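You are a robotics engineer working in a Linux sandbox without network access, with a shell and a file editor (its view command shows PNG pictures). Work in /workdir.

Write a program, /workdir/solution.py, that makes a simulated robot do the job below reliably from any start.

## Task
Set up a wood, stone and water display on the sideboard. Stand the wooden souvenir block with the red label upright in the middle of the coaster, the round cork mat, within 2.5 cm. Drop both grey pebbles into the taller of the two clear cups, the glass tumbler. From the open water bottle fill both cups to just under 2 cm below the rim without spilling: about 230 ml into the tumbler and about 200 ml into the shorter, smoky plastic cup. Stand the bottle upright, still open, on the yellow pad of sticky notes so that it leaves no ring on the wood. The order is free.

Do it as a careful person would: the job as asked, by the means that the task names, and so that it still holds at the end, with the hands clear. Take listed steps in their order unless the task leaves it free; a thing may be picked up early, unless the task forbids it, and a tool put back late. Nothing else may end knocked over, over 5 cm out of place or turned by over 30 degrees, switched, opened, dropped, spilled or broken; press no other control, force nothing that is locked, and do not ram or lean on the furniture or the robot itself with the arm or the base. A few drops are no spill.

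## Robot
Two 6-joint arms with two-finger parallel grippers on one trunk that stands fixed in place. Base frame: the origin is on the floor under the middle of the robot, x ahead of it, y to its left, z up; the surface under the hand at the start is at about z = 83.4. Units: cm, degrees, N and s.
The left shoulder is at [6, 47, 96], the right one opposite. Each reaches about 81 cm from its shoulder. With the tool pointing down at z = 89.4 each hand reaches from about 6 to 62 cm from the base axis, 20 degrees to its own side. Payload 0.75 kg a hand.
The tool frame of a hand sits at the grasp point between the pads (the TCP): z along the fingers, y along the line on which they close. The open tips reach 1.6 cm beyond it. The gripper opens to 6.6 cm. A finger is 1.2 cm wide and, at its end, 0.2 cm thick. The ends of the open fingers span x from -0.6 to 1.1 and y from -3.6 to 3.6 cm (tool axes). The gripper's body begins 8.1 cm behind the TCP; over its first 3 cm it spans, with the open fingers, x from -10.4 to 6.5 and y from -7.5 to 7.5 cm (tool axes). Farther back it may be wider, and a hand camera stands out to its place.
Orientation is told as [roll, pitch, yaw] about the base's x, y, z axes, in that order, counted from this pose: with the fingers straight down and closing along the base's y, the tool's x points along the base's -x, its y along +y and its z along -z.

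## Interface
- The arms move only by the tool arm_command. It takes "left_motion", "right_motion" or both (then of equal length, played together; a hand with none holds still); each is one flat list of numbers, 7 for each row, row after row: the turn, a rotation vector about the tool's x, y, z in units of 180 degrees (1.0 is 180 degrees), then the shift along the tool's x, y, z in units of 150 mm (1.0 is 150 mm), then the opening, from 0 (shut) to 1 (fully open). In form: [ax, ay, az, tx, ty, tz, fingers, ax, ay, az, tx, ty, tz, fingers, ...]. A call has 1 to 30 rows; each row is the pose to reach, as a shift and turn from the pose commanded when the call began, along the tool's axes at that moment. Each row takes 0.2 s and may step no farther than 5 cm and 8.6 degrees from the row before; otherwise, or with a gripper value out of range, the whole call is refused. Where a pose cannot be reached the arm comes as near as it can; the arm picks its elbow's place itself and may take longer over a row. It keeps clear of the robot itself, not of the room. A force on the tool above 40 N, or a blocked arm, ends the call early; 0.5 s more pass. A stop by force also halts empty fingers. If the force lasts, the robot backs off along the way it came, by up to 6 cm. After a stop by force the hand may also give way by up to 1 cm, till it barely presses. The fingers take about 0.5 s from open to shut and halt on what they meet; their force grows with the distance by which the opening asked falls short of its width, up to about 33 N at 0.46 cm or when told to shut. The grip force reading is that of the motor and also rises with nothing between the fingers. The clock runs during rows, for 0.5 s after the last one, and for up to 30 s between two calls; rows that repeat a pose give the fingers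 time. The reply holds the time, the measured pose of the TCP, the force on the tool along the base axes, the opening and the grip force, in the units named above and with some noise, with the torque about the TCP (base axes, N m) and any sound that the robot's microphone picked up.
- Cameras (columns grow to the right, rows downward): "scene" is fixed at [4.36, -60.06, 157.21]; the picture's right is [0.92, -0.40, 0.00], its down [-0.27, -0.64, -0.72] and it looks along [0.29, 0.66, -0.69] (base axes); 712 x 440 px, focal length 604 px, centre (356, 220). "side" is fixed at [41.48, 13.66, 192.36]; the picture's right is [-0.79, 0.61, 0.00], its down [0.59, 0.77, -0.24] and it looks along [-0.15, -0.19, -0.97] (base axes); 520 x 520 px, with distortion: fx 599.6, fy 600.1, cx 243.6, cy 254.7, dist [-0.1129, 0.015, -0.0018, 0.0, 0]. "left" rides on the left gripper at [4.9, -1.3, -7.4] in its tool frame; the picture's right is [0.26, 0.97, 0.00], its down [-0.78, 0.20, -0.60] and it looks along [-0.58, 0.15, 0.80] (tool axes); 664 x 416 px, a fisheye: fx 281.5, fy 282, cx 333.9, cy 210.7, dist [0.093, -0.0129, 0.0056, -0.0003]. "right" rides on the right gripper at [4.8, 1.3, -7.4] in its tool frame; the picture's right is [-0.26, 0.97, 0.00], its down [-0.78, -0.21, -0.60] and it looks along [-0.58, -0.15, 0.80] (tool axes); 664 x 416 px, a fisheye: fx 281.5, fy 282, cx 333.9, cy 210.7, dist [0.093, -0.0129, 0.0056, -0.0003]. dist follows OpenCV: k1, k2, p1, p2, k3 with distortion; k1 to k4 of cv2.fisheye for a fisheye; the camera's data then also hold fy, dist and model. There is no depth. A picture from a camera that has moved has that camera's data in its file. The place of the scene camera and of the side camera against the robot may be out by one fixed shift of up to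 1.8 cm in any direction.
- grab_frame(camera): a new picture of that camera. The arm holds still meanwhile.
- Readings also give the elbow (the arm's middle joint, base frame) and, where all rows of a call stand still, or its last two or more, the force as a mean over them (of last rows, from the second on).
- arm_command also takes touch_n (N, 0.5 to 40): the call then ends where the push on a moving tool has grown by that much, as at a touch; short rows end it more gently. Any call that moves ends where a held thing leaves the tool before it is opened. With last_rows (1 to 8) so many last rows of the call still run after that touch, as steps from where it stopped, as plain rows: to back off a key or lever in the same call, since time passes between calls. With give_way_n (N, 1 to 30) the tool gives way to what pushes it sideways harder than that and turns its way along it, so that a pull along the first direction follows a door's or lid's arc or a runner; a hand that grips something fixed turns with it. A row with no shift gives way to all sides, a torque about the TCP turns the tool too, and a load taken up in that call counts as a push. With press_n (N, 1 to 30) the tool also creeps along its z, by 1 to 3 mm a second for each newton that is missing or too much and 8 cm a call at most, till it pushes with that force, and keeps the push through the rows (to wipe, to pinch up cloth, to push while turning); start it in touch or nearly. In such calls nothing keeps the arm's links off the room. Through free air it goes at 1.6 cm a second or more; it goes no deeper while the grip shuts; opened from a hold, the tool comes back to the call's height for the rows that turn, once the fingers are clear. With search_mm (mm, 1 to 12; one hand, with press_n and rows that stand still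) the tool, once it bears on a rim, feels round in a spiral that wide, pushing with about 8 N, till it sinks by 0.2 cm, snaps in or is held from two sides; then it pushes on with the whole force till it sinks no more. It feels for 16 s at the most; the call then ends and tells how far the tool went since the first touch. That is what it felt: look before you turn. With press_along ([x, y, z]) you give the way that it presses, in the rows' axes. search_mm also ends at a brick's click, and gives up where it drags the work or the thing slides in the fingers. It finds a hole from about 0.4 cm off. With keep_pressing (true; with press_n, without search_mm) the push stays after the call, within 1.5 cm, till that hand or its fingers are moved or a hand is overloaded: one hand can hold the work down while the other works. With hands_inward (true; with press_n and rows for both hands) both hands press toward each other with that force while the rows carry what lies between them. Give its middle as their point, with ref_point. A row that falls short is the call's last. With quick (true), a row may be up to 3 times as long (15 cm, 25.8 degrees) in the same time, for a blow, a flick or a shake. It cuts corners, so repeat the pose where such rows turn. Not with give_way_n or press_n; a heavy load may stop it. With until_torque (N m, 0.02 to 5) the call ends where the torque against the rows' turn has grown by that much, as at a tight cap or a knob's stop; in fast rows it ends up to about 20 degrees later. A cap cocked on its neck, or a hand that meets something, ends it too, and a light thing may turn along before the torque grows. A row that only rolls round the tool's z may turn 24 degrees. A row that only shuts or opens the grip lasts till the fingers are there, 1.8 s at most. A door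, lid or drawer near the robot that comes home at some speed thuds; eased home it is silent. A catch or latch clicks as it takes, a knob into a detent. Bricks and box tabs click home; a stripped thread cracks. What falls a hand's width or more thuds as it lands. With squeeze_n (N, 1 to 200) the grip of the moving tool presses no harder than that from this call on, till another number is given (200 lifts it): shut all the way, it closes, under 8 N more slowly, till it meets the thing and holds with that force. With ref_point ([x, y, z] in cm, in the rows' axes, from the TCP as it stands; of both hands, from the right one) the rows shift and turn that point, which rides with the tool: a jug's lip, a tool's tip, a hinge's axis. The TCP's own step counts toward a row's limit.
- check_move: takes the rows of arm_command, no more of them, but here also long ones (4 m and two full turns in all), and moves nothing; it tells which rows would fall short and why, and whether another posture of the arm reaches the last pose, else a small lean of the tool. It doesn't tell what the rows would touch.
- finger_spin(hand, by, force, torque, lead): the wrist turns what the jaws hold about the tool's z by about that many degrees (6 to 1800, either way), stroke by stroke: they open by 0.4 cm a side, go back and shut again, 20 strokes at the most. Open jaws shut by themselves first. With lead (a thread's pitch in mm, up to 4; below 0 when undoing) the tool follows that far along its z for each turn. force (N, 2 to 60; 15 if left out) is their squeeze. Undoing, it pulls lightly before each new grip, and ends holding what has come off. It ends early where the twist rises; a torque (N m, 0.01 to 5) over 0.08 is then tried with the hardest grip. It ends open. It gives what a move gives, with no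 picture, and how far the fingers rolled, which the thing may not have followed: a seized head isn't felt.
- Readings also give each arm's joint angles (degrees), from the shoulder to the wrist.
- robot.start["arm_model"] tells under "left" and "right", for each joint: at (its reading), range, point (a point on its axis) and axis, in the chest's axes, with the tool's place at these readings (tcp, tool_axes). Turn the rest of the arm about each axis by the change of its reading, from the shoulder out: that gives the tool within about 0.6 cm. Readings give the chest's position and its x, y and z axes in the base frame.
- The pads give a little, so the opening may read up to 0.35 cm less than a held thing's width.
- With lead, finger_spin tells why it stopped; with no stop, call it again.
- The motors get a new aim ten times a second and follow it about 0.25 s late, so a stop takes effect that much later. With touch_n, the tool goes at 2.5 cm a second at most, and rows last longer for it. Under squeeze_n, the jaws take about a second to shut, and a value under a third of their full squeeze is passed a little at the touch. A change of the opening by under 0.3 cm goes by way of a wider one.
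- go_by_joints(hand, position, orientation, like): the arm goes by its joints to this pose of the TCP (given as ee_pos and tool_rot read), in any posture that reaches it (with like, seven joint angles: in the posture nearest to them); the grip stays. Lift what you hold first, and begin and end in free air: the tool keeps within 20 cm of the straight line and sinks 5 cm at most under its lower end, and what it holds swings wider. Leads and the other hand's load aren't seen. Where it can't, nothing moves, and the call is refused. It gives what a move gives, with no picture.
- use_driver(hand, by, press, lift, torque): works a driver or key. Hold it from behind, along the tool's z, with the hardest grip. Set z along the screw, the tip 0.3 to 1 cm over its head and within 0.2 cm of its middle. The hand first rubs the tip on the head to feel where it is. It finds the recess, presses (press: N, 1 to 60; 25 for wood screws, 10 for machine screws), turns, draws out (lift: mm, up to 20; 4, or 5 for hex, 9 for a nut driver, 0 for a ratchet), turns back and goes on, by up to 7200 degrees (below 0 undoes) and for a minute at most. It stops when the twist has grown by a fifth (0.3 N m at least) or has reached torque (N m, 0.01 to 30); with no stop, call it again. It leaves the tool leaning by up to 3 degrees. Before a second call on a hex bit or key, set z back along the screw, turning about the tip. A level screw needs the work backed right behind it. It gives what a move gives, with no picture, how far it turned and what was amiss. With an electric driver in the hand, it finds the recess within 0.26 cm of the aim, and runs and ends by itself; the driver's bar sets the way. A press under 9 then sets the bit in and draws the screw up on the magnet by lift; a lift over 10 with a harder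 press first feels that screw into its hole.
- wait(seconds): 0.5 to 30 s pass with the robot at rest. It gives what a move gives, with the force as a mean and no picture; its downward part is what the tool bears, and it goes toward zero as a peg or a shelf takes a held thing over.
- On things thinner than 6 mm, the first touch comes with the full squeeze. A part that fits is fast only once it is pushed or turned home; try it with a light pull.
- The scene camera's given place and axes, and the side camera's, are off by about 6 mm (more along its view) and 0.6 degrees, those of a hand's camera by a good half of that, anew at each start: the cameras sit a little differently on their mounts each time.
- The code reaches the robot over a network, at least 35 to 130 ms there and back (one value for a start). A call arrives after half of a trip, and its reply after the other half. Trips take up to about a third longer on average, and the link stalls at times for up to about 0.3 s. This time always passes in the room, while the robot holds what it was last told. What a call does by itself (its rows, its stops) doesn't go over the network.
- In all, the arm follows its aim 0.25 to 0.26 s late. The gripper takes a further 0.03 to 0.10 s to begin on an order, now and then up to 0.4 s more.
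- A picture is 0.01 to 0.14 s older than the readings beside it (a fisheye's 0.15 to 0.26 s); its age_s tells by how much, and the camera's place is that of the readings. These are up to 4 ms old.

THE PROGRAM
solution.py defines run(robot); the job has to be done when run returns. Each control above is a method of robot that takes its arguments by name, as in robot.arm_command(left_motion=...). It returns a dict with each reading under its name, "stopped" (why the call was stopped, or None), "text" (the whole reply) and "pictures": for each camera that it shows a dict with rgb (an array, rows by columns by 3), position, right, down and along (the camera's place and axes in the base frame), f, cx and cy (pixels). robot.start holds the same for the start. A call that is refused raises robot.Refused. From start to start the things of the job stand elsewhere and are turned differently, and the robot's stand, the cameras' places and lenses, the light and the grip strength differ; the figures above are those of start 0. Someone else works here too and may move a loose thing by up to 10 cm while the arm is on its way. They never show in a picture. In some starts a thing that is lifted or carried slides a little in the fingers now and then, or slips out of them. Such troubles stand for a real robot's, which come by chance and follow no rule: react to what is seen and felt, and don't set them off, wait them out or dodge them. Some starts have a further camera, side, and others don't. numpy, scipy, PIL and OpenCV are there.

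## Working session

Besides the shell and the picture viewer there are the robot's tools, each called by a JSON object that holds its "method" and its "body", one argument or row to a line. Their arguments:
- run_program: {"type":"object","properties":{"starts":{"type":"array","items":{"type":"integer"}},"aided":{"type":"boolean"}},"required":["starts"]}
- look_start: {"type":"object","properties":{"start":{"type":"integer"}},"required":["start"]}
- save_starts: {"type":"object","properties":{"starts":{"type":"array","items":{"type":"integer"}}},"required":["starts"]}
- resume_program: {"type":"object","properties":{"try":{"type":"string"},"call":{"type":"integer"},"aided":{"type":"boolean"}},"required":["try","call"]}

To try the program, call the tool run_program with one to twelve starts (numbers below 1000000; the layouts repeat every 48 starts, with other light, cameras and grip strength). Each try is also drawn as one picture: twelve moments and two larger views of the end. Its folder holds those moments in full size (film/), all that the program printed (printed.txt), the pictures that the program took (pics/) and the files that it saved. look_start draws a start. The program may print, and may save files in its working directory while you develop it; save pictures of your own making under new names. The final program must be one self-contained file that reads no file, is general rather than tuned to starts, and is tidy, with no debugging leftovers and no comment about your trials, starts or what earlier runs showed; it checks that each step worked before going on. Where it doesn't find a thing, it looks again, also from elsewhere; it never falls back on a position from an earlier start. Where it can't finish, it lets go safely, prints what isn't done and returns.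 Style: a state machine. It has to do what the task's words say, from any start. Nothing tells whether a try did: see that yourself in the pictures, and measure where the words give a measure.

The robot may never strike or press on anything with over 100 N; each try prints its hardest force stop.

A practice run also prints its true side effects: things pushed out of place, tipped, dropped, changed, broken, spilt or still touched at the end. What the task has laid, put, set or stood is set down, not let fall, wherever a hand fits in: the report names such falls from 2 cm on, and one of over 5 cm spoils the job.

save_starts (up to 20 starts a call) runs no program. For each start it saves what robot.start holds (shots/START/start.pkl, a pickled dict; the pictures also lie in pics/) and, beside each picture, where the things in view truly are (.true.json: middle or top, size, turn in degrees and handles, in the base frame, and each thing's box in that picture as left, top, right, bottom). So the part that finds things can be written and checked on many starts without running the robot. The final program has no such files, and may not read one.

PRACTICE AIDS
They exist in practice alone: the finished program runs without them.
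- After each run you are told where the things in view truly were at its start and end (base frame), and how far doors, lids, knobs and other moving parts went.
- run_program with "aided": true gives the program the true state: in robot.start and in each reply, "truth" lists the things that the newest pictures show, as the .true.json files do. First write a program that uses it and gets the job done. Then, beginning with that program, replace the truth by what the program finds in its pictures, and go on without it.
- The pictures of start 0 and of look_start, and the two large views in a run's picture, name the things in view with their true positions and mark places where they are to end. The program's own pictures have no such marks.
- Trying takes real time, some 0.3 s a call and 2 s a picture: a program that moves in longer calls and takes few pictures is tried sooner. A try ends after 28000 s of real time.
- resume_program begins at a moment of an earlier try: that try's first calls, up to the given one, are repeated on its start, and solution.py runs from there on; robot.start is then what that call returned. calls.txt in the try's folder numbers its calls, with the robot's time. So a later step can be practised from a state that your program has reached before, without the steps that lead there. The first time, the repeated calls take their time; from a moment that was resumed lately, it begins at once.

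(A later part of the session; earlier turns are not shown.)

{"method": "run_program", "body": {
  "starts": [128,131,132,133,134,135,136,137],
  "aided": true
}}

```text
start 128: the program ran to its end; ended at 368 s after 302 calls; force stops 0; side effects: none; picture: runs/017_start128/film.png
truly, at the start (base frame, cm): wooden souvenir block middle [28.8, 4.9, 89.7], turned -90.0 degrees; coaster top [32.5, 23.9, 84.0], turned 156.0 degrees; pebble middle [37.6, -27.5, 84.1], turned -94.0 degrees; tumbler middle [32.2, -11.8, 88.0], turned 80.0 degrees; pebble middle [27.0, -22.9, 84.1], turned 57.0 degrees; water bottle middle [38.1, -35.5, 94.1], turned -174.0 degrees; clear pen cup middle [50.1, -8.3, 87.2], turned -81.0 degrees; sticky notes middle [52.4, -29.3, 83.9], turned -73.0 degrees; model ship middle [45.3, 63.0, 103.6], turned -90.0 degrees; forest picture block middle [39.5, 54.7, 87.4], turned -90.0 degrees; lid middle [47.0, -38.7, 84.1], turned -90.0 degrees; keepsake chest lid middle [50.4, 21.1, 95.4], turned to -0.0 degrees (shut 0.0, open 92.0); camera middle [48.5, 16.7, 101.1], turned -90.0 degrees; coaster middle [32.5, 23.9, 83.7], turned 156.0 degrees; brass trophy middle [50.0, 5.4, 93.1], turned -90.0 degrees; keepsake chest middle [50.7, 21.1, 89.0], turned -90.0 degrees
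truly, at the end (base frame, cm): wooden souvenir block middle [32.7, 22.7, 90.3], turned -90.0 degrees; coaster top [32.6, 23.8, 84.0], turned 156.0 degrees; pebble middle [34.2, -10.9, 85.2], turned -65.0 degrees; tumbler middle [32.2, -11.8, 88.0], turned 79.0 degrees; pebble middle [30.6, -12.8, 85.3], turned -163.0 degrees; water bottle middle [52.4, -29.4, 95.1], turned -174.0 degrees; clear pen cup middle [50.1, -8.3, 87.2], turned -81.0 degrees; sticky notes middle [52.4, -29.3, 83.9], turned -73.0 degrees; model ship middle [45.3, 63.0, 103.6], turned -90.0 degrees; right light bar button middle [52.2, -54.3, 95.6], slid to -0.0 (shut 0.0, open 0.3); lid middle [47.0, -38.7, 84.1], turned -90.0 degrees; coaster middle [32.6, 23.8, 83.7], turned 156.0 degrees; camera middle [48.5, 16.7, 101.1], turned -90.0 degrees; keepsake chest lid middle [50.4, 21.1, 95.4], turned to -0.0 degrees (shut 0.0, open 92.0)
truly, parts that move: keepsake chest lid turns from 0 (shut) to 92 (open) degrees: -0 at the start, -0 to -0 on the way, -0 at the end; right light bar button slides from 0 (shut) to 3 (open) mm: -0 at the start, -0 to -0 on the way, -0 at the end; keepsake chest drawer slides from 0 (shut) to 90 (open) mm: 0 at the start, 0 to 0 on the way, 0 at the end; sideboard drawer slides from 0 (shut) to 195 (open) mm: 0 at the start, 0 to 0 on the way, 0 at the end

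start 131: the program ran to its end; ended at 438 s after 360 calls; force stops 0; side effects: none; picture: runs/017_start131/film.png
truly, at the start (base frame, cm): wooden souvenir block middle [32.6, -2.9, 89.7], turned -90.0 degrees; coaster top [33.9, 11.1, 84.0], turned -122.0 degrees; pebble middle [34.4, -36.4, 84.1], turned 124.0 degrees; tumbler middle [35.1, -17.8, 88.0], turned -179.0 degrees; pebble middle [32.9, -27.0, 84.1], turned -125.0 degrees; water bottle middle [50.2, -34.4, 94.1], turned -88.0 degrees; clear pen cup middle [53.6, -12.0, 87.2], turned -99.0 degrees; sticky notes middle [51.9, -25.7, 83.9], turned 176.0 degrees; model ship middle [45.3, 63.0, 103.6], turned -90.0 degrees; forest picture block middle [39.5, 54.7, 87.4], turned -90.0 degrees; lid middle [47.0, -45.8, 84.1], turned -90.0 degrees; keepsake chest lid middle [50.4, 14.0, 95.4], turned to -0.0 degrees (shut 0.0, open 92.0); camera middle [48.5, 9.6, 101.1], turned -90.0 degrees
truly, at the end (base frame, cm): wooden souvenir block middle [34.0, 11.2, 90.3], turned -74.0 degrees; coaster top [33.9, 11.1, 84.0], turned -122.0 degrees; pebble middle [35.1, -11.7, 85.3], turned 160.0 degrees; tumbler middle [35.3, -11.6, 88.0], turned -177.0 degrees; pebble middle [34.6, -9.1, 85.6], turned 46.0 degrees; water bottle middle [51.4, -26.1, 95.1], turned -91.0 degrees; clear pen cup middle [53.6, -12.0, 87.2], turned -99.0 degrees; sticky notes middle [51.9, -25.7, 83.9], turned 176.0 degrees; model ship middle [45.3, 63.0, 103.6], turned -90.0 degrees; right light bar button middle [52.2, -54.3, 95.6], slid to -0.0 (shut 0.0, open 0.3); forest picture block middle [39.5, 54.7, 87.4], turned -90.0 degrees; lid middle [47.0, -45.8, 84.1], turned -90.0 degrees
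truly, parts that move: keepsake chest lid turns from 0 (shut) to 92 (open) degrees: -0 at the start, -0 to -0 on the way, -0 at the end; right light bar button slides from 0 (shut) to 3 (open) mm: -0 at the start, -0 to -0 on the way, -0 at the end; keepsake chest drawer slides from 0 (shut) to 90 (open) mm: 0 at the start, 0 to 0 on the way, 0 at the end; sideboard drawer slides from 0 (shut) to 195 (open) mm: 0 at the start, 0 to 0 on the way, 0 at the end
Trouble: the tumbler is not where it was.
Trouble: the fingers found no hold on the pebble 2.
Trouble: the fingers found no hold on the pebble 2.
Trouble: the fingers found no hold on the pebble 2.

start 132: the program ran to its end; ended at 512 s after 422 calls; force stops 0; side effects: none; picture: runs/017_start132/film.png
truly, at the start (base frame, cm): wooden souvenir block middle [37.5, -7.9, 89.7], turned -90.0 degrees; coaster top [31.6, 8.9, 84.0], turned -34.0 degrees; pebble middle [34.0, -27.9, 84.1], turned -126.0 degrees; tumbler middle [35.9, -19.3, 88.0], turned -93.0 degrees; pebble middle [39.6, -28.2, 84.1], turned -43.0 degrees; water bottle middle [39.9, -35.1, 94.1], turned 7.0 degrees; clear pen cup middle [48.9, -18.2, 87.2], turned -66.0 degrees; sticky notes middle [53.1, -33.1, 83.9], turned 39.0 degrees; model ship middle [45.3, 63.0, 103.6], turned -90.0 degrees; forest picture block middle [39.5, 54.7, 87.4], turned -90.0 degrees; right light bar button middle [52.2, -54.3, 95.6], slid to -0.0 (shut 0.0, open 0.3); lid middle [47.0, -47.3, 84.1], turned -90.0 degrees; brass trophy middle [50.0, -3.2, 93.1], turned -90.0 degrees
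truly, at the end (base frame, cm): wooden souvenir block middle [31.9, 8.0, 90.3], turned -90.0 degrees; coaster top [31.6, 9.0, 84.0], turned -33.0 degrees; pebble middle [33.6, -18.8, 85.4], turned -107.0 degrees; tumbler middle [35.8, -19.3, 88.0], turned -91.0 degrees; pebble middle [36.2, -19.7, 85.3], turned 172.0 degrees; water bottle middle [53.1, -33.2, 95.1], turned 8.0 degrees; clear pen cup middle [48.9, -18.2, 87.2], turned -66.0 degrees; sticky notes middle [53.1, -33.1, 83.9], turned 39.0 degrees; model ship middle [45.3, 63.0, 103.6], turned -90.0 degrees; right light bar button middle [52.2, -54.3, 95.6], slid to -0.0 (shut 0.0, open 0.3); forest picture block middle [39.5, 54.7, 87.4], turned -90.0 degrees; lid middle [47.0, -47.3, 84.1], turned -90.0 degrees
truly, parts that move: right light bar button slides from 0 (shut) to 3 (open) mm: -0 at the start, -0 to -0 on the way, -0 at the end; keepsake chest lid turns from 0 (shut) to 92 (open) degrees: -0 at the start, -0 to -0 on the way, -0 at the end; keepsake chest drawer slides from 0 (shut) to 90 (open) mm: 0 at the start, 0 to 0 on the way, 0 at the end; sideboard drawer slides from 0 (shut) to 195 (open) mm: 0 at the start, 0 to 0 on the way, 0 at the end
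Trouble: the right arm stopped: stopped in row 7 (right hand): the held thing left the tool; the commanded pose is now the measured one.
Trouble: the right arm stopped: stopped in row 2 (right hand): the held thing left the tool; the commanded pose is now the measured one.
Trouble: the pebble 2 is not where it was.
The tumbler has +31 ml against its mark.
Not done: fill the tumbler.

start 133: the program ran to its end; ended at 346 s after 292 calls; force stops 0; side effects: none; picture: runs/017_start133/film.png
truly, at the start (base frame, cm): wooden souvenir block middle [28.9, 3.2, 89.7], turned -90.0 degrees; coaster top [31.8, 22.6, 84.0], turned -173.0 degrees; pebble middle [32.2, -15.5, 84.1], turned -130.0 degrees; tumbler middle [38.7, -6.2, 88.0], turned -112.0 degrees; pebble middle [30.0, -23.0, 84.1], turned -3.0 degrees; water bottle middle [38.2, -24.4, 94.1], turned 40.0 degrees; clear pen cup middle [51.5, -10.2, 87.2], turned -84.0 degrees; sticky notes middle [49.0, -28.2, 83.9], turned 74.0 degrees; model ship middle [45.2, 68.0, 103.6], turned -90.0 degrees; forest picture block middle [39.5, 59.7, 87.4], turned -90.0 degrees; keepsake chest lid middle [46.3, 23.8, 95.4], turned to -0.0 degrees (shut 0.0, open 92.0); camera middle [44.4, 19.4, 101.1], turned -90.0 degrees; lid middle [42.9, -36.0, 84.1], turned -90.0 degrees; brass trophy middle [45.9, 8.1, 93.1], turned -90.0 degrees; keepsake chest middle [46.6, 23.8, 89.0], turned -90.0 degrees; coaster middle [31.8, 22.6, 83.7], turned -173.0 degrees
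truly, at the end (base frame, cm): wooden souvenir block middle [32.4, 21.8, 90.3], turned -60.0 degrees; coaster top [31.9, 22.6, 84.0], turned -173.0 degrees; pebble middle [40.8, -6.1, 85.2], turned -80.0 degrees; tumbler middle [38.7, -6.2, 88.0], turned -113.0 degrees; pebble middle [38.4, -6.1, 85.3], turned 66.0 degrees; water bottle middle [48.6, -28.1, 95.1], turned 42.0 degrees; clear pen cup middle [51.5, -10.2, 87.2], turned -84.0 degrees; sticky notes middle [49.0, -28.2, 83.9], turned 74.0 degrees; right light bar button middle [52.2, -49.3, 95.6], slid to -0.0 (shut 0.0, open 0.3); camera middle [44.4, 19.4, 101.1], turned -90.0 degrees; lid middle [42.9, -36.0, 84.1], turned -90.0 degrees; keepsake chest lid middle [46.3, 23.8, 95.4], turned to -0.0 degrees (shut 0.0, open 92.0); coaster middle [31.9, 22.6, 83.7], turned -173.0 degrees; keepsake chest middle [46.6, 23.8, 89.0], turned -90.0 degrees; keepsake chest drawer middle [44.5, 23.8, 85.7], slid to 0.0 (shut 0.0, open 9.0)
truly, parts that move: keepsake chest lid turns from 0 (shut) to 92 (open) degrees: -0 at the start, -0 to -0 on the way, -0 at the end; right light bar button slides from 0 (shut) to 3 (open) mm: -0 at the start, -0 to -0 on the way, -0 at the end; keepsake chest drawer slides from 0 (shut) to 90 (open) mm: 0 at the start, 0 to 0 on the way, 0 at the end; sideboard drawer slides from 0 (shut) to 195 (open) mm: 0 at the start, 0 to 0 on the way, 0 at the end

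start 134: the program ran to its end; ended at 369 s after 306 calls; force stops 0; side effects: none; picture: runs/017_start134/film.png
truly, at the start (base frame, cm): wooden souvenir block middle [29.0, 9.0, 89.7], turned -90.0 degrees; coaster top [33.2, 31.9, 84.0], turned -74.0 degrees; pebble middle [36.8, -19.5, 84.1], turned 91.0 degrees; tumbler middle [31.7, -7.4, 88.0], turned -150.0 degrees; pebble middle [45.0, -20.6, 84.1], turned -16.0 degrees; water bottle middle [37.5, -25.9, 94.1], turned -92.0 degrees; clear pen cup middle [50.2, -0.7, 87.2], turned 85.0 degrees; sticky notes middle [53.4, -22.6, 83.9], turned -110.0 degrees; camera middle [48.5, 22.5, 101.1], turned -90.0 degrees; brass trophy middle [50.0, 11.2, 93.1], turned -90.0 degrees; keepsake chest lid middle [50.4, 26.9, 95.4], turned to -0.0 degrees (shut 0.0, open 92.0); lid middle [47.0, -32.9, 84.1], turned -90.0 degrees; coaster middle [33.2, 31.9, 83.7], turned -74.0 degrees; keepsake chest middle [50.7, 26.9, 89.0], turned -90.0 degrees; keepsake chest drawer middle [48.6, 26.9, 85.7], slid to 0.0 (shut 0.0, open 9.0); right light bar button middle [52.2, -49.3, 95.6], slid to -0.0 (shut 0.0, open 0.3)
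truly, at the end (base frame, cm): wooden souvenir block middle [32.8, 31.5, 90.3], turned -89.0 degrees; coaster top [33.3, 31.8, 84.0], turned -74.0 degrees; pebble middle [34.0, -7.6, 85.2], turned 85.0 degrees; tumbler middle [31.8, -7.3, 88.0], turned -152.0 degrees; pebble middle [31.3, -7.2, 85.3], turned -13.0 degrees; water bottle middle [52.7, -23.1, 95.1], turned -108.0 degrees; clear pen cup middle [54.0, -4.2, 87.2], turned 86.0 degrees; sticky notes middle [53.4, -22.6, 83.9], turned -110.0 degrees; right light bar button middle [52.2, -49.3, 95.6], slid to -0.0 (shut 0.0, open 0.3); model ship middle [45.2, 68.0, 103.6], turned -90.0 degrees; coaster middle [33.3, 31.8, 83.7], turned -74.0 degrees; forest picture block middle [39.5, 59.7, 87.4], turned -90.0 degrees; camera middle [48.5, 22.5, 101.1], turned -90.0 degrees; keepsake chest lid middle [50.4, 26.9, 95.4], turned to -0.0 degrees (shut 0.0, open 92.0); lid middle [47.0, -32.9, 84.1], turned -90.0 degrees; keepsake chest middle [50.7, 26.9, 89.0], turned -90.0 degrees
truly, parts that move: keepsake chest lid turns from 0 (shut) to 92 (open) degrees: -0 at the start, -0 to -0 on the way, -0 at the end; keepsake chest drawer slides from 0 (shut) to 90 (open) mm: 0 at the start, 0 to 0 on the way, 0 at the end; right light bar button slides from 0 (shut) to 3 (open) mm: -0 at the start, -0 to -0 on the way, -0 at the end; sideboard drawer slides from 0 (shut) to 195 (open) mm: 0 at the start, 0 to 0 on the way, 0 at the end
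Trouble: the cup is not where it was.

start 135: the program ran to its end; ended at 451 s after 346 calls; force stops 0; side effects: none; picture: runs/017_start135/film.png
truly, at the start (base frame, cm): wooden souvenir block middle [37.1, 2.3, 89.7], turned -90.0 degrees; coaster top [31.7, 15.6, 84.0], turned -81.0 degrees; pebble middle [36.7, -21.4, 84.1], turned 88.0 degrees; tumbler middle [33.5, -10.1, 88.0], turned 9.0 degrees; pebble middle [46.9, -22.6, 84.1], turned 170.0 degrees; water bottle middle [39.6, -31.3, 94.1], turned -144.0 degrees; clear pen cup middle [55.3, -11.2, 87.2], turned 103.0 degrees; sticky notes middle [52.0, -32.6, 83.9], turned -71.0 degrees; model ship middle [45.3, 68.0, 103.6], turned -90.0 degrees; forest picture block middle [39.5, 59.7, 87.4], turned -90.0 degrees; lid middle [47.0, -41.6, 84.1], turned -90.0 degrees; keepsake chest lid middle [50.4, 18.2, 95.4], turned to -0.0 degrees (shut 0.0, open 92.0); camera middle [48.5, 13.8, 101.1], turned -90.0 degrees
truly, at the end (base frame, cm): wooden souvenir block middle [31.7, 14.6, 90.3], turned -105.0 degrees; coaster top [31.7, 15.7, 84.0], turned -81.0 degrees; pebble middle [33.2, -9.5, 85.3], turned 59.0 degrees; tumbler middle [33.5, -10.1, 88.0], turned 9.0 degrees; pebble middle [34.8, -11.9, 85.3], turned 137.0 degrees; water bottle middle [52.1, -32.9, 95.1], turned -157.0 degrees; clear pen cup middle [55.3, -11.2, 87.2], turned 103.0 degrees; sticky notes middle [52.0, -32.6, 83.9], turned -71.0 degrees; right light bar button middle [52.2, -49.3, 95.6], slid to -0.0 (shut 0.0, open 0.3); model ship middle [45.3, 68.0, 103.6], turned -90.0 degrees; lid middle [47.0, -41.6, 84.1], turned -90.0 degrees; keepsake chest lid middle [50.4, 18.2, 95.4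], turned to -0.0 degrees (shut 0.0, open 92.0); camera middle [48.5, 13.8, 101.1], turned -90.0 degrees; coaster middle [31.7, 15.7, 83.7], turned -81.0 degrees
truly, parts that move: keepsake chest lid turns from 0 (shut) to 92 (open) degrees: -0 at the start, -0 to -0 on the way, -0 at the end; right light bar button slides from 0 (shut) to 3 (open) mm: -0 at the start, -0 to -0 on the way, -0 at the end; keepsake chest drawer slides from 0 (shut) to 90 (open) mm: 0 at the start, 0 to 0 on the way, 0 at the end; sideboard drawer slides from 0 (shut) to 195 (open) mm: 0 at the start, 0 to 0 on the way, 0 at the end
Trouble: the cup is not where it was.
Trouble: the cup is not where it was.

start 136: the program ran to its end; ended at 311 s after 257 calls; force stops 0; side effects: none; picture: runs/017_start136/film.png
truly, at the start (base frame, cm): wooden souvenir block middle [40.2, -1.6, 89.7], turned -90.0 degrees; coaster top [35.7, 24.0, 84.0], turned -151.0 degrees; pebble middle [38.3, -21.3, 84.1], turned 110.0 degrees; tumbler middle [30.4, -9.8, 88.0], turned -149.0 degrees; pebble middle [37.2, -27.7, 84.1], turned 126.0 degrees; water bottle middle [40.7, -37.4, 94.1], turned 20.0 degrees; clear pen cup middle [49.7, -13.5, 87.2], turned 91.0 degrees; sticky notes middle [46.9, -23.1, 83.9], turned -89.0 degrees; model ship middle [45.2, 63.0, 103.6], turned -90.0 degrees; forest picture block middle [39.5, 54.7, 87.4], turned -90.0 degrees; lid middle [49.7, -41.0, 84.1], turned -90.0 degrees; right light bar button middle [52.2, -54.3, 95.6], slid to -0.0 (shut 0.0, open 0.3); coaster middle [35.7, 24.0, 83.7], turned -151.0 degrees; keepsake chest lid middle [53.2, 18.8, 95.4], turned to -0.0 degrees (shut 0.0, open 92.0); camera middle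 [51.3, 14.4, 101.1], turned -90.0 degrees; brass trophy middle [52.7, 3.1, 93.1], turned -90.0 degrees
truly, at the end (base frame, cm): wooden souvenir block middle [40.2, -1.6, 89.7], turned -90.0 degrees; coaster top [35.7, 24.0, 84.0], turned -151.0 degrees; pebble middle [30.7, -11.0, 85.5], turned 15.0 degrees; tumbler middle [30.4, -9.8, 88.0], turned -149.0 degrees; pebble middle [30.2, -9.4, 85.3], turned 4.0 degrees; water bottle middle [46.7, -23.0, 95.1], turned 30.0 degrees; clear pen cup middle [49.7, -13.5, 87.2], turned 91.0 degrees; sticky notes middle [46.9, -23.1, 83.9], turned -89.0 degrees; model ship middle [45.2, 63.0, 103.6], turned -90.0 degrees; right light bar button middle [52.2, -54.3, 95.6], slid to -0.0 (shut 0.0, open 0.3); forest picture block middle [39.5, 54.7, 87.4], turned -90.0 degrees; coaster middle [35.7, 24.0, 83.7], turned -151.0 degrees; lid middle [49.7, -41.0, 84.1], turned -90.0 degrees; keepsake chest lid middle [53.2, 18.8, 95.4], turned to -0.0 degrees (shut 0.0, open 92.0); camera middle [51.3, 14.4, 101.1], turned -90.0 degrees
truly, parts that move: right light bar button slides from 0 (shut) to 3 (open) mm: -0 at the start, -0 to -0 on the way, -0 at the end; keepsake chest lid turns from 0 (shut) to 92 (open) degrees: -0 at the start, -0 to -0 on the way, -0 at the end; keepsake chest drawer slides from 0 (shut) to 90 (open) mm: 0 at the start, 0 to 0 on the way, 0 at the end; sideboard drawer slides from 0 (shut) to 195 (open) mm: 0 at the start, 0 to 0 on the way, 0 at the end
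Trouble: no room to grasp the block.
Trouble: no room to grasp the block.
Trouble: no room to grasp the block.
Trouble: no room to grasp the block.
Trouble: no room to grasp the block.
Trouble: the left arm stopped: a pose was out of reach.
Not done: stand the block on the coaster.

start 137: the program ran to its end; ended at 383 s after 299 calls; force stops 0; side effects: none; picture: runs/017_start137/film.png
truly, at the start (base frame, cm): wooden souvenir block middle [34.8, 6.4, 89.7], turned -90.0 degrees; coaster top [35.7, 29.2, 84.0], turned 36.0 degrees; pebble middle [35.0, -26.9, 84.1], turned 25.0 degrees; tumbler middle [31.4, -6.3, 88.0], turned 157.0 degrees; pebble middle [43.4, -14.8, 84.1], turned 171.0 degrees; water bottle middle [35.9, -34.4, 94.1], turned 7.0 degrees; clear pen cup middle [45.7, -1.5, 87.2], turned -27.0 degrees; sticky notes middle [53.1, -19.8, 83.9], turned 47.0 degrees; model ship middle [45.2, 63.0, 103.6], turned -90.0 degrees; forest picture block middle [39.5, 54.7, 87.4], turned -90.0 degrees; keepsake chest lid middle [50.4, 23.9, 95.4], turned to -0.0 degrees (shut 0.0, open 92.0); coaster middle [35.7, 29.2, 83.7], turned 36.0 degrees; camera middle [48.5, 19.5, 101.1], turned -90.0 degrees; lid middle [47.0, -35.9, 84.1], turned -90.0 degrees; keepsake chest middle [50.7, 23.9, 89.0], turned -90.0 degrees; keepsake chest drawer middle [48.6, 23.9, 85.7], slid to 0.0 (shut 0.0, open 9.0)
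truly, at the end (base frame, cm): wooden souvenir block middle [35.6, 27.9, 90.3], turned -90.0 degrees; coaster top [35.7, 29.2, 84.0], turned 36.0 degrees; pebble middle [31.1, -4.3, 85.2], turned -6.0 degrees; tumbler middle [31.4, -6.3, 88.0], turned 157.0 degrees; pebble middle [32.1, -6.8, 85.3], turned -174.0 degrees; water bottle middle [51.8, -19.7, 95.1], turned 4.0 degrees; clear pen cup middle [45.7, -1.5, 87.2], turned -27.0 degrees; sticky notes middle [53.1, -19.8, 83.9], turned 47.0 degrees; model ship middle [45.2, 63.0, 103.6], turned -90.0 degrees; right light bar button middle [52.2, -54.3, 95.6], slid to -0.0 (shut 0.0, open 0.3); forest picture block middle [39.5, 54.7, 87.4], turned -90.0 degrees; coaster middle [35.7, 29.2, 83.7], turned 36.0 degrees; camera middle [48.5, 19.5, 101.1], turned -90.0 degrees; keepsake chest lid middle [50.4, 23.9, 95.4], turned to -0.0 degrees (shut 0.0, open 92.0); lid middle [47.0, -35.9, 84.1], turned -90.0 degrees; keepsake chest middle [50.7, 23.9, 89.0], turned -90.0 degrees
truly, parts that move: keepsake chest lid turns from 0 (shut) to 92 (open) degrees: -0 at the start, -0 to -0 on the way, -0 at the end; keepsake chest drawer slides from 0 (shut) to 90 (open) mm: 0 at the start, 0 to 0 on the way, 0 at the end; right light bar button slides from 0 (shut) to 3 (open) mm: -0 at the start, -0 to -0 on the way, -0 at the end; sideboard drawer slides from 0 (shut) to 195 (open) mm: 0 at the start, 0 to 0 on the way, 0 at the end
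```

```bash
cd /workdir; cp -r src v/src_run017; cat dev/sum.sh; dev/sum.sh '017*' | cut -c1-200; grep -v "^ *$" runs/017_start136/dev.txt | head -40 | cut -c1-220
```

```text
#!/bin/bash
# short digest of runs
for d in /workdir/runs/$1; do echo "## $(basename $d)"; grep -E '!!|NONE|calm|real |refind|inside|offsets' $d/dev.txt | grep -v TEXT | cut -c1-190; done
## 017_start128
 33  30.8    offsets [array([-0.1,  0.2, -0.1, -0.1,  0.9, -0.6]), array([-0.5, -0.2,  0.2,  0.6,  1. , -1.1])]
 72 106.3    refind block [15, 16]  0.66[32.8 23.5  0. ] 0.65[32.8 23.4 -0. ] 0.65[32.8 23.5 -0. ]; 0.67[32.5 23.6 -0. ] 0.67[32.6 23.6 -0. ] 0.67[32.6 23.6 -0. ]; -> [32.55 23.61 -0.03] tru
108 152.2    inside v21 1
137 187.0    inside v26 2
218 269.3    level v42 tilt 46.4 46 peak 7.00 (0.48) est 7.13+-0.14 bias -0.1 ease 28 content 256 prior 7.37 calm
226 280.8    level v43 tilt 47.0 46 peak 7.20 (0.51) est 7.26+-0.12 bias -0.4 ease 29 content 251 prior 7.40 calm
270 323.5    level v55 tilt 46.3 46 peak 5.60 (0.69) est 5.59+-0.10 bias -0.7 ease 29 content 55 prior 5.66 calm
300 359.5    refind bottle [58, 59]  0.62[ 52.6 -29.7   0. ]; 0.69[ 52.1 -29.6   0. ]; -> [ 52.11 -29.56   0.  ] truth [ 52.4 -29.4  84.4]
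302 368.2 real 978 s, cpu 56 s, pictures 60
## 017_start131
 33  29.8    offsets [array([-0.4, -0.3, -0.2,  1.2,  0.1,  2.4]), array([-0.9, -0.2, -0.2,  4.2, -0.6,  0.4])]
 73 102.9    refind block [15, 16]  0.56[33.5 13.1  0.3] 0.56[33.6 13.2  0.3] 0.56[33.6 13.2  0.3]; 0.54[33.5 12.8  0.3] 0.54[33.5 12.7  0.3] 0.54[33.5 12.7  0.3]; -> [33.49 13.08  0.27] tru
 94 132.2    spot tumbler v19 right range 24 scores [0.05 0.12 0.12 0.13 0.04] NONE
 94 132.2 !! Trouble: the tumbler is not where it was.
101 142.2    refind tumbler [20, 21]  0.34[ 35. -11.   0.]; -> [ 35. -11.   0.] truth [ 35.3 -11.5  83.4]
113 156.5    inside v24 1
130 179.2 !! Trouble: the fingers found no hold on the pebble 2.
149 201.6 !! Trouble: the fingers found no hold on the pebble 2.
169 225.0 !! Trouble: the fingers found no hold on the pebble 2.
208 266.9    inside v35 2
287 350.9    level v51 tilt 46.9 47 peak 7.45 (0.41) est 7.45+-0.12 bias 0.5 ease 27 content 244 prior 7.35 calm
331 395.6    level v63 tilt 46.1 46 peak 5.70 (0.81) est 5.71+-0.12 bias 0.4 ease 25 content 44 prior 5.70 calm
358 428.7    refind bottle [66, 67]  0.50[ 51.6 -25.5   0. ]; 0.67[ 51.3 -25.5   0. ]; -> [ 51.34 -25.53   0.  ] truth [ 51.4 -26.1  84.4]
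360 437.5 real 1013 s, cpu 61 s, pictures 68
## 017_start132
 33  30.7    offsets [array([-0.2, -0.1,  0.1,  0.9,  0.7, -0.5]), array([-0.1, -0.2,  0.1, -0.4,  0.8, -1.3])]
 75 101.6    refind block [15, 16]  0.52[31.8  9.6  0.1] 0.51[31.7  9.6  0.1] 0.51[31.7  9.6  0.1]; 0.55[31.9  9.  -0. ] 0.55[31.9  8.9 -0. ] 0.55[31.9  8.9 -0. ]; -> [31.86  8.97 -0.04] tru
132 179.3    refind bottle [22, 23]  0.47[ 53.1 -33.2   0. ]; 0.71[ 52.8 -33.2   0. ]; -> [ 52.81 -33.19   0.  ] truth [ 53.3 -33.1  84.4]
161 222.5    inside v28 1
179 244.5 !! Trouble: the right arm stopped: stopped in row 7 (right hand): the held thing left the tool; the commanded pose is now the measured one.
189 258.3    refind pebble 2 [31, 32]  0.53[ 29.7 -26.3   1.6]; -> [ 29.68 -26.28   1.57] truth [ 30.  -26.2  83.4]
204 274.2 !! Trouble: the right arm stopped: stopped in row 2 (right hand): the held thing left the tool; the commanded pose is now the measured one.
212 284.6 !! Trouble: the pebble 2 is not where it was.
220 296.2    refind pebble 2 [36, 37]  0.55[ 32.1 -23.8   1.6]; -> [ 32.07 -23.84   1.57] truth [ 32.5 -23.4  83.4]
254 336.9    inside v42 2
344 426.7    level v59 tilt 45.9 46 peak 8.30 (0.42) est 8.09+-0.27 bias -0.1 ease 25 content 220 prior 7.38 calm
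344 426.7 !! The tumbler has +31 ml against its mark.
391 469.4    level v72 tilt 46.1 47 peak 5.80 (0.80) est 5.76+-0.09 bias -0.0 ease 24 content 16 prior 5.65 calm
420 503.1    refind bottle [75, 76]  0.48[ 52.9 -33.4   0. ]; 0.71[ 52.6 -33.4   0. ]; -> [ 52.64 -33.35   0.  ] truth [ 53.1 -33.2  84.4]
422 511.9 !! Not done: fill the tumbler.
422 511.9 real 1076 s, cpu 67 s, pictures 77
## 017_start133
 33  30.8    offsets [array([ 1.5,  0. ,  0.2, -2.6, -2.5, -0.8]), array([-1.9, -0.3, -0.5,  2.9,  1.9, -4.4])]
 73 104.1    refind block [15, 16]  0.60[32.8 22.7  0.5] 0.59[32.8 22.7  0.5] 0.59[32.7 22.7  0.5]; 0.65[32.6 22.4  0.5] 0.65[32.7 22.5  0.5] 0.65[32.6 22.5  0.5]; -> [32.64 22.44  0.47] tru
104 144.5    inside v21 1
134 179.6    inside v26 2
217 262.2    level v43 tilt 46.1 46 peak 7.50 (0.44) est 7.45+-0.13 bias -0.6 ease 26 content 247 prior 7.32 calm
264 304.1    level v56 tilt 46.3 46 peak 5.90 (0.72) est 5.84+-0.11 bias -0.4 ease 23 content 41 prior 5.67 calm
290 337.2    refind bottle [59, 60]  0.52[ 48.6 -28.9   0. ]; 0.66[ 48.4 -28.7   0. ]; -> [ 48.44 -28.71   0.  ] truth [ 48.6 -28.1  84.4]
292 346.4 real 950 s, cpu 58 s, pictures 61
## 017_start134
 33  31.9    offsets [array([ 0.5, -0. , -0.3, -0.7, -1.5,  1.3]), array([-0.3,  0.1, -0.2,  2. , -1.8,  0.8])]
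 69 105.0    refind block [15, 16]  0.56[33.5 32.5  0. ] 0.56[33.4 32.6  0. ] 0.56[33.5 32.6  0. ]; 0.59[33.3 32.4  0. ] 0.59[33.3 32.4  0. ] 0.59[33.2 32.4  0. ]; -> [33.32 32.43  0.  ] tru
106 149.5    inside v21 1
136 186.3    inside v26 2
214 263.9    level v41 tilt 46.5 48 peak 7.40 (0.41) est 7.38+-0.16 bias 1.4 ease 27 content 246 prior 7.33 calm
219 269.3    spot cup v43 left range 32 scores [-0.04  0.15  0.12 -0.02  0.04] NONE
219 269.3 !! Trouble: the cup is not where it was.
227 279.3    refind cup [44, 45]  0.49[54.8 -4.2  0. ]; -> [54.8  -4.25  0.  ] truth [54.  -4.2 83.4]
272 320.8    level v58 tilt 46.2 47 peak 5.65 (0.77) est 5.63+-0.11 bias 0.6 ease 27 content 50 prior 5.62 calm
304 359.7    refind bottle [61, 62]  0.55[ 53.5 -22.9   0. ]; 0.67[ 52.9 -22.9   0. ]; -> [ 52.86 -22.88   0.  ] truth [ 52.7 -23.1  84.4]
306 369.3 real 952 s, cpu 59 s, pictures 63
## 017_start135
 33  32.9    offsets [array([ 0.5,  0.1,  0.2, -2.2, -0.5,  1.3]), array([-0.5,  0.4, -0.3,  1.4,  0.6, -2.2])]
 73 109.9    refind block [15, 16]  0.56[32.  15.7 -0.3] 0.56[32.  16.  -0.3] 0.56[32.  15.9 -0.3]; 0.57[31.8 15.9 -0.2] 0.57[31.7 15.9 -0.2]; -> [31.77 15.93 -0.21] truth [31.93 15.47 84.  
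109 160.5    inside v21 1
139 200.3    inside v26 2
217 288.1    level v41 tilt 46.4 45 peak 6.95 (0.42) est 7.10+-0.16 bias -0.7 ease 27 content 258 prior 7.37 calm
227 301.7    level v43 tilt 46.8 46 peak 7.25 (0.36) est 7.33+-0.15 bias -0.9 ease 27 content 249 prior 7.39 calm
240 321.2    spot cup v47 left range 36 scores [0.35 0.31 0.36 0.33 0.35] NONE
240 321.2 !! Trouble: the cup is not where it was.
250 335.5    refind cup [48, 49]  0.51[ 54.8 -10.4   0. ]; -> [ 54.8 -10.4   0. ] truth [ 55.3 -11.2  83.4]
261 349.5    spot cup v53 left range 36 scores [0.33 0.35 0.34 0.36 0.34] NONE
261 349.5 !! Trouble: the cup is not where it was.
269 361.0    refind cup [54, 55]  0.57[ 55.1 -11.    0. ] 0.28[54.2 -9.8  0. ]; -> [ 55.1 -11.    0. ] truth [ 55.3 -11.2  83.4]
312 403.6    level v67 tilt 46.3 46 peak 5.85 (0.69) est 5.82+-0.08 bias -0.1 ease 25 content 44 prior 5.68 calm
344 443.1    refind bottle [70, 71]  0.59[ 52.5 -32.9   0. ]; 0.69[ 51.9 -32.9   0. ]; -> [ 51.87 -32.86   0.  ] truth [ 52.1 -32.9  84.4]
346 451.2 real 1071 s, cpu 67 s, pictures 72
## 017_start136
 33  31.0    offsets [array([-0.3,  0.1,  0.2,  0.4,  1.5, -1.5]), array([ 1. ,  0.1,  0.3, -3.5,  0.1, -1.8])]
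 33  31.0 !! Trouble: no room to grasp the block.
 33  31.0 !! Trouble: no room to grasp the block.
 33  31.0 !! Trouble: no room to grasp the block.
 33  31.0 !! Trouble: no room to grasp the block.
 33  31.0 !! Trouble: no room to grasp the block.
 62  89.9    inside v16 1
 97 127.8    inside v21 2
122 164.5 !! Trouble: the left arm stopped: a pose was out of reach.
180 218.2    level v38 tilt 46.2 46 peak 7.50 (0.48) est 7.45+-0.15 bias 0.3 ease 26 content 246 prior 7.34 calm
224 261.1    level v50 tilt 46.4 46 peak 5.85 (0.71) est 5.75+-0.16 bias 0.6 ease 27 content 44 prior 5.64 calm
254 298.4    refind bottle [53, 54]  0.63[ 46.7 -23.2   0. ]; 0.63[ 46.5 -23.3   0. ]; -> [ 46.52 -23.34   0.  ] truth [ 46.7 -23.   84.4]
257 310.6 !! Not done: stand the block on the coaster.
257 310.6 real 873 s, cpu 49 s, pictures 55
## 017_start137
 33  32.7    offsets [array([-0.5,  0.4,  0.2,  1.7, -0.7,  3.2]), array([-0.3,  0.4, -0.5, -0.3, -0.1,  0.2])]
 75 115.1    refind block [15, 16]  0.59[35.8 28.3 -0. ] 0.59[35.8 28.3 -0. ] 0.42[34.7 28.3  0.4]; 0.58[35.6 28.5 -0. ] 0.58[35.6 28.6 -0. ] 0.57[35.7 28.5 -0. ]; -> [35.83 28.32 -0.02] tru
105 156.3    inside v21 1
139 195.2    inside v26 2
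215 277.6    level v42 tilt 46.8 47 peak 7.05 (0.42) est 7.15+-0.16 bias 0.0 ease 28 content 256 prior 7.33 calm
223 289.7    level v43 tilt 46.4 46 peak 7.25 (0.41) est 7.26+-0.13 bias -0.1 ease 28 content 252 prior 7.32 calm
267 335.1    level v55 tilt 46.5 46 peak 5.80 (0.64) est 5.75+-0.10 bias 0.1 ease 27 content 50 prior 5.65 calm
297 373.0    refind bottle [58, 59]  0.56[ 52.5 -20.2   0. ]; 0.62[ 52.2 -20.3   0. ]; -> [ 52.19 -20.35   0.  ] truth [ 51.8 -19.7  84.4]
299 382.8 real 980 s, cpu 58 s, pictures 60
  0   0.0 == survey None
 33  31.0     wall 0.64@[ 57.8 -25. ] coaster 0.86[-0.5 -0. ] block 0.65[-0.4  0.1] trophy 0.52[-0.4 -0.1] chest 0.37[-23.1  -8.5] bottle 0.66[-0.4 -0.1] tumbler 0.55[-0.2  0. ] cup 0
 33  31.0    .59[-0.1 -0.2] pad 0.84[-0.4 -0.2] lid 0.53[-0.4 -0.1] pebble 1 0.78[-0.4 -0.2] pebble 2 0.67[-0.6 -0.2] lamp 0.45@[ 49.8 -53.1]
 33  31.0    offsets [array([-0.3,  0.1,  0.2,  0.4,  1.5, -1.5]), array([ 1. ,  0.1,  0.3, -3.5,  0.1, -1.8])]
 33  31.0 == pick_block block
 33  31.0    choice grasp the block cost 359.4 25 q [  28.   13.  108.   74.   52. -108.]
 33  31.0 !! Trouble: no room to grasp the block.
 33  31.0 == recover block
 33  31.0 == pick_block block
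 33  31.0    choice grasp the block cost 359.4 25 q [  28.   13.  108.   74.   52. -108.]
 33  31.0 !! Trouble: no room to grasp the block.
 33  31.0 == recover block
 33  31.0 == pick_block block
 33  31.0    choice grasp the block cost 359.4 25 q [  28.   13.  108.   74.   52. -108.]
 33  31.0 !! Trouble: no room to grasp the block.
 33  31.0 == recover block
 33  31.0 == pick_block block
 33  31.0    choice grasp the block cost 359.4 25 q [  28.   13.  108.   74.   52. -108.]
 33  31.0 !! Trouble: no room to grasp the block.
 33  31.0 == recover block
 33  31.0 == pick_block block
 33  31.0    choice grasp the block cost 359.4 25 q [  28.   13.  108.   74.   52. -108.]
 33  31.0 !! Trouble: no room to grasp the block.
 33  31.0 == recover block
 33  31.0 == pick_pebble pebble 1
 33  31.0    choice grasp the pebble cost 0.5 [75. 90.  0.] q [ 32.   6. 108.   0.  66. -43.]
 37  59.4    spot pebble 1 v12 right range 18 scores [0.69 0.61 0.76 0.65 0.59] err [-0.1  -0.18 -0.21] yaw 30 tilt 0.1
 41  63.1    spot pebble 1 v13 right range 13 scores [0.26 0.76 0.64 0.6  0.24] err [-0.07 -0.11 -0.36] yaw 30 tilt 0.1
 48  69.6    touch_down right err [ 0.07 -0.03 -0.03] 0.4deg F [-2. -3.  9.] w 4.60 above [ 0.07 -0.03  0.35]
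 50  72.6    grasp right err [-0.06  0.   -0.1 ] 0.2deg F [-5. -5.  7.] w 1.96
 51  74.2 == drop_pebble pebble 1
 51  74.2    choice reach into the tumbler cost 0.8 [-45.  90.   0.] q [ 56.  17.  79.  -0.  84. 101.]
 54  80.7    spot tumbler v14 right range 23 scores [0.6  0.36 0.4  0.34 0.43] err [-0.23 -0.31 -0.39] yaw -0 tilt 0.1
 57  83.8    spot tumbler v15 right range 19 scores [0.37 0.68 0.53 0.36 0.34] err [-0.29 -0.22 -0.2 ] yaw -0 tilt 0.1
 59  86.9    release right err [ 0.21 -0.19 -0.21] 0.5deg F [1. 1. 5.] w 2.92
 60  89.1 == check_pebble pebble 1
 62  89.9    TRUTH MOVED pebble2.0 [30.4, -9.6, 93.9] -> [30.4, -9.7, 85.3] tilt 0
 62  89.9    spot tumbler v16 right range 22 scores [0.47 0.36 0.66 0.63 0.37] err [-0.27 -0.26 -0.28] yaw -0 tilt 0.1
 62  89.9    inside v16 1
 62  89.9 == pick_pebble pebble 2
```

```bash
cd /workdir && sed -n '/== pick_pebble pebble 2/,/== check_pebble pebble 2/p' runs/017_start131/dev.txt | cut -c1-200; cat dev/t40.py; cat dev/crop.py; cat dev/t56.py
```

```text
113 156.5 == pick_pebble pebble 2
113 156.5    choice grasp the pebble cost 0.3 [135.  90.   0.] q [  22.   -5.  121.    0.   63. -113.]
117 161.7    spot pebble 2 v25 right range 18 scores [0.35 0.41 0.61 0.41 0.35] err [0.16 0.34 0.16] yaw 121 tilt 0.1
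121 165.3    spot pebble 2 v26 right range 14 scores [0.52 0.37 0.29 0.17 0.29] err [0.25 0.32 0.22] yaw 123 tilt 0.0
128 171.9    touch_down right err [-0.08  0.07 -0.01] 0.3deg F [-3.  1. 13.] w 4.51 above [-0.08  0.07 -0.06]
130 179.2 !! Trouble: the fingers found no hold on the pebble 2.
130 179.2 == recover pebble 2
133 183.2 == pick_pebble pebble 2
133 183.2    choice grasp the pebble cost 0.0 [135.  90.   0.] q [  22.   -4.  121.    0.   63. -113.]
136 184.8    spot pebble 2 v27 right range 17 scores [0.58 0.34 0.32 0.43 0.49] err [0.2  0.31 0.21] yaw 123 tilt 0.0
140 188.3    spot pebble 2 v28 right range 14 scores [0.5  0.34 0.26 0.49 0.28] err [0.21 0.32 0.26] yaw 124 tilt 0.1
147 194.9    touch_down right err [ 0.04  0.02 -0.  ] 0.5deg F [-4. -2. 10.] w 4.59 above [ 0.04  0.02 -0.08]
149 201.6 !! Trouble: the fingers found no hold on the pebble 2.
149 201.6 == recover pebble 2
153 206.7 == pick_pebble pebble 2
153 206.7    choice grasp the pebble cost 0.0 [135.  90.   0.] q [  22.   -4.  121.    0.   63. -113.]
156 208.2    spot pebble 2 v29 right range 17 scores [0.27 0.58 0.33 0.36 0.34] err [0.18 0.31 0.13] yaw 125 tilt 0.0
160 211.7    spot pebble 2 v30 right range 14 scores [0.5  0.34 0.29 0.5  0.43] err [0.21 0.33 0.25] yaw 125 tilt 0.0
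167 218.2    touch_down right err [-0.    0.07  0.07] 0.1deg F [-0.  0. 15.] w 4.49 above [-0.    0.07 -0.04]
169 225.0 !! Trouble: the fingers found no hold on the pebble 2.
169 225.0 == recover pebble 2
173 230.2 == pick_pebble pebble 2
173 230.2    choice grasp the pebble cost 0.0 [135.  90.   0.] q [  22.   -4.  121.    0.   63. -113.]
176 231.7    spot pebble 2 v31 right range 17 scores [0.29 0.62 0.36 0.39 0.4 ] err [0.2  0.33 0.23] yaw 125 tilt 0.0
180 235.1    spot pebble 2 v32 right range 14 scores [0.52 0.3  0.29 0.51 0.42] err [0.25 0.33 0.25] yaw 125 tilt 0.1
188 242.4    touch_down right err [ 0.01  0.01 -0.1 ] 0.2deg F [-2. -2.  9.] w 4.55 above [ 0.01  0.01 -0.05]
190 245.6    grasp right err [-0.05 -0.02 -0.06] 0.2deg F [ 1. -1. 11.] w 1.89
191 247.2 == drop_pebble pebble 2
191 247.2    choice reach into the tumbler cost 0.3 [-15.  90. 180.] q [  51.   21.   73.   -0.   86. -114.]
194 252.9    spot tumbler v33 right range 24 scores [0.6  0.21 0.17 0.56 0.29] err [-0.26  0.32 -0.24] yaw -0 tilt 0.5
201 259.0    spot tumbler v34 right range 20 scores [0.59 0.57 0.69 0.29 0.61] err [-0.12  0.41 -0.15] yaw -0 tilt 0.3
205 264.0    release right err [-0.04 -0.03 -0.07] 0.3deg F [-7. -8.  2.] w 2.87
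206 266.2 == check_pebble pebble 2
import sys; sys.path.insert(0,'dev')
from lib import *
d=sys.argv[1]; a,b=int(sys.argv[2]),int(sys.argv[3])
log=pickle.load(open(f'runs/{d}/log.pkl','rb'))
for m in log['moves']:
    if a<=m['call']<=b:
        s=m['side']; p=forward(s,m['readings']+m['offsets'])[0]; g=forward(s,m['target'])[0]; am=forward(s,m['aim']+m['offsets'])[0]
        print(m['call'],'%.1f'%m['t'],s[0],m['state'],'pose',p.round(2),'goal',g.round(2),'aim',am.round(2),'F',m['force'].round(0),'w %.2f'%m['width'],'dq',np.degrees(m['readings']-m['aim']).round(1),m['rows'])
# crop.py COLS HALF K run:views:name ... ; crops round the true place, green = truth, red = result (no overlay with name ending in -)
exec(open('/workdir/dev/lib.py').read())
ims=[];lab=[]; H=int(sys.argv[2]); K=int(sys.argv[3])
for a in sys.argv[4:]:
    d,vs,n=a.split(':'); R=Run(d); bare=n.endswith('-'); n=n.rstrip('-').replace('_',' ')
    for i in map(int,vs.split(',')):
        v=R.view(i); f=true_frame(v,n) or (on_table(v.rec['places'][n]),np.eye(3)); im=overlay(v,None if bare else n,f,k=K)
        for e in R.events:
            if not bare and e.get('view')==i and e['kind']=='spot' and e['result']: overlay(v,e['name'],e['result'],im,(0,0,255),K)
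            if not bare and e.get('view')==i and e['kind']=='held': overlay(v,e['name'],e['frame'],im,(0,0,255),K)
        c=v.camera.pixels(f[0]+SHAPES[kind_of(n)].middle); ims.append(cv2.getRectSubPix(im,(2*H*K,2*H*K),tuple(map(float,(c+.5)*K)))[::-1,::-1].copy()); lab.append('%s v%d'%(R.name[-3:],i))
if os.path.exists('v/a.png'): os.remove('v/a.png')
mont(ims,int(sys.argv[1]),'v/a.png',lab)
# full pictures with overlay: t56.py COLS K run:views:name
exec(open('/workdir/dev/lib.py').read())
ims=[];lab=[]; K=int(sys.argv[2])
for a in sys.argv[3:]:
    d,vs,n=a.split(':'); R=Run(d); n=n.replace('_',' ')
    for i in map(int,vs.split(',')):
        v=R.view(i); im=overlay(v,k=K)
        for e in R.events:
            if e.get('view')==i and e['kind']=='spot' and e['result']: overlay(v,e['name'],e['result'],im,(0,0,255),K)
            if e.get('view')==i and e['kind']=='held':
                overlay(v,e['name'],e['frame'],im,(0,0,255),K); overlay(v,e['name'],(v.tcp+v.tool@e['grip'][0],v.tool@e['grip'][1]),im,(0,255,0),K)
        ims.append(im[:,K*170:K*500]); lab.append('%s v%d'%(R.name[-3:],i))
if os.path.exists('v/a.png'): os.remove('v/a.png')
mont(ims,int(sys.argv[1]),'v/a.png',lab)
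```

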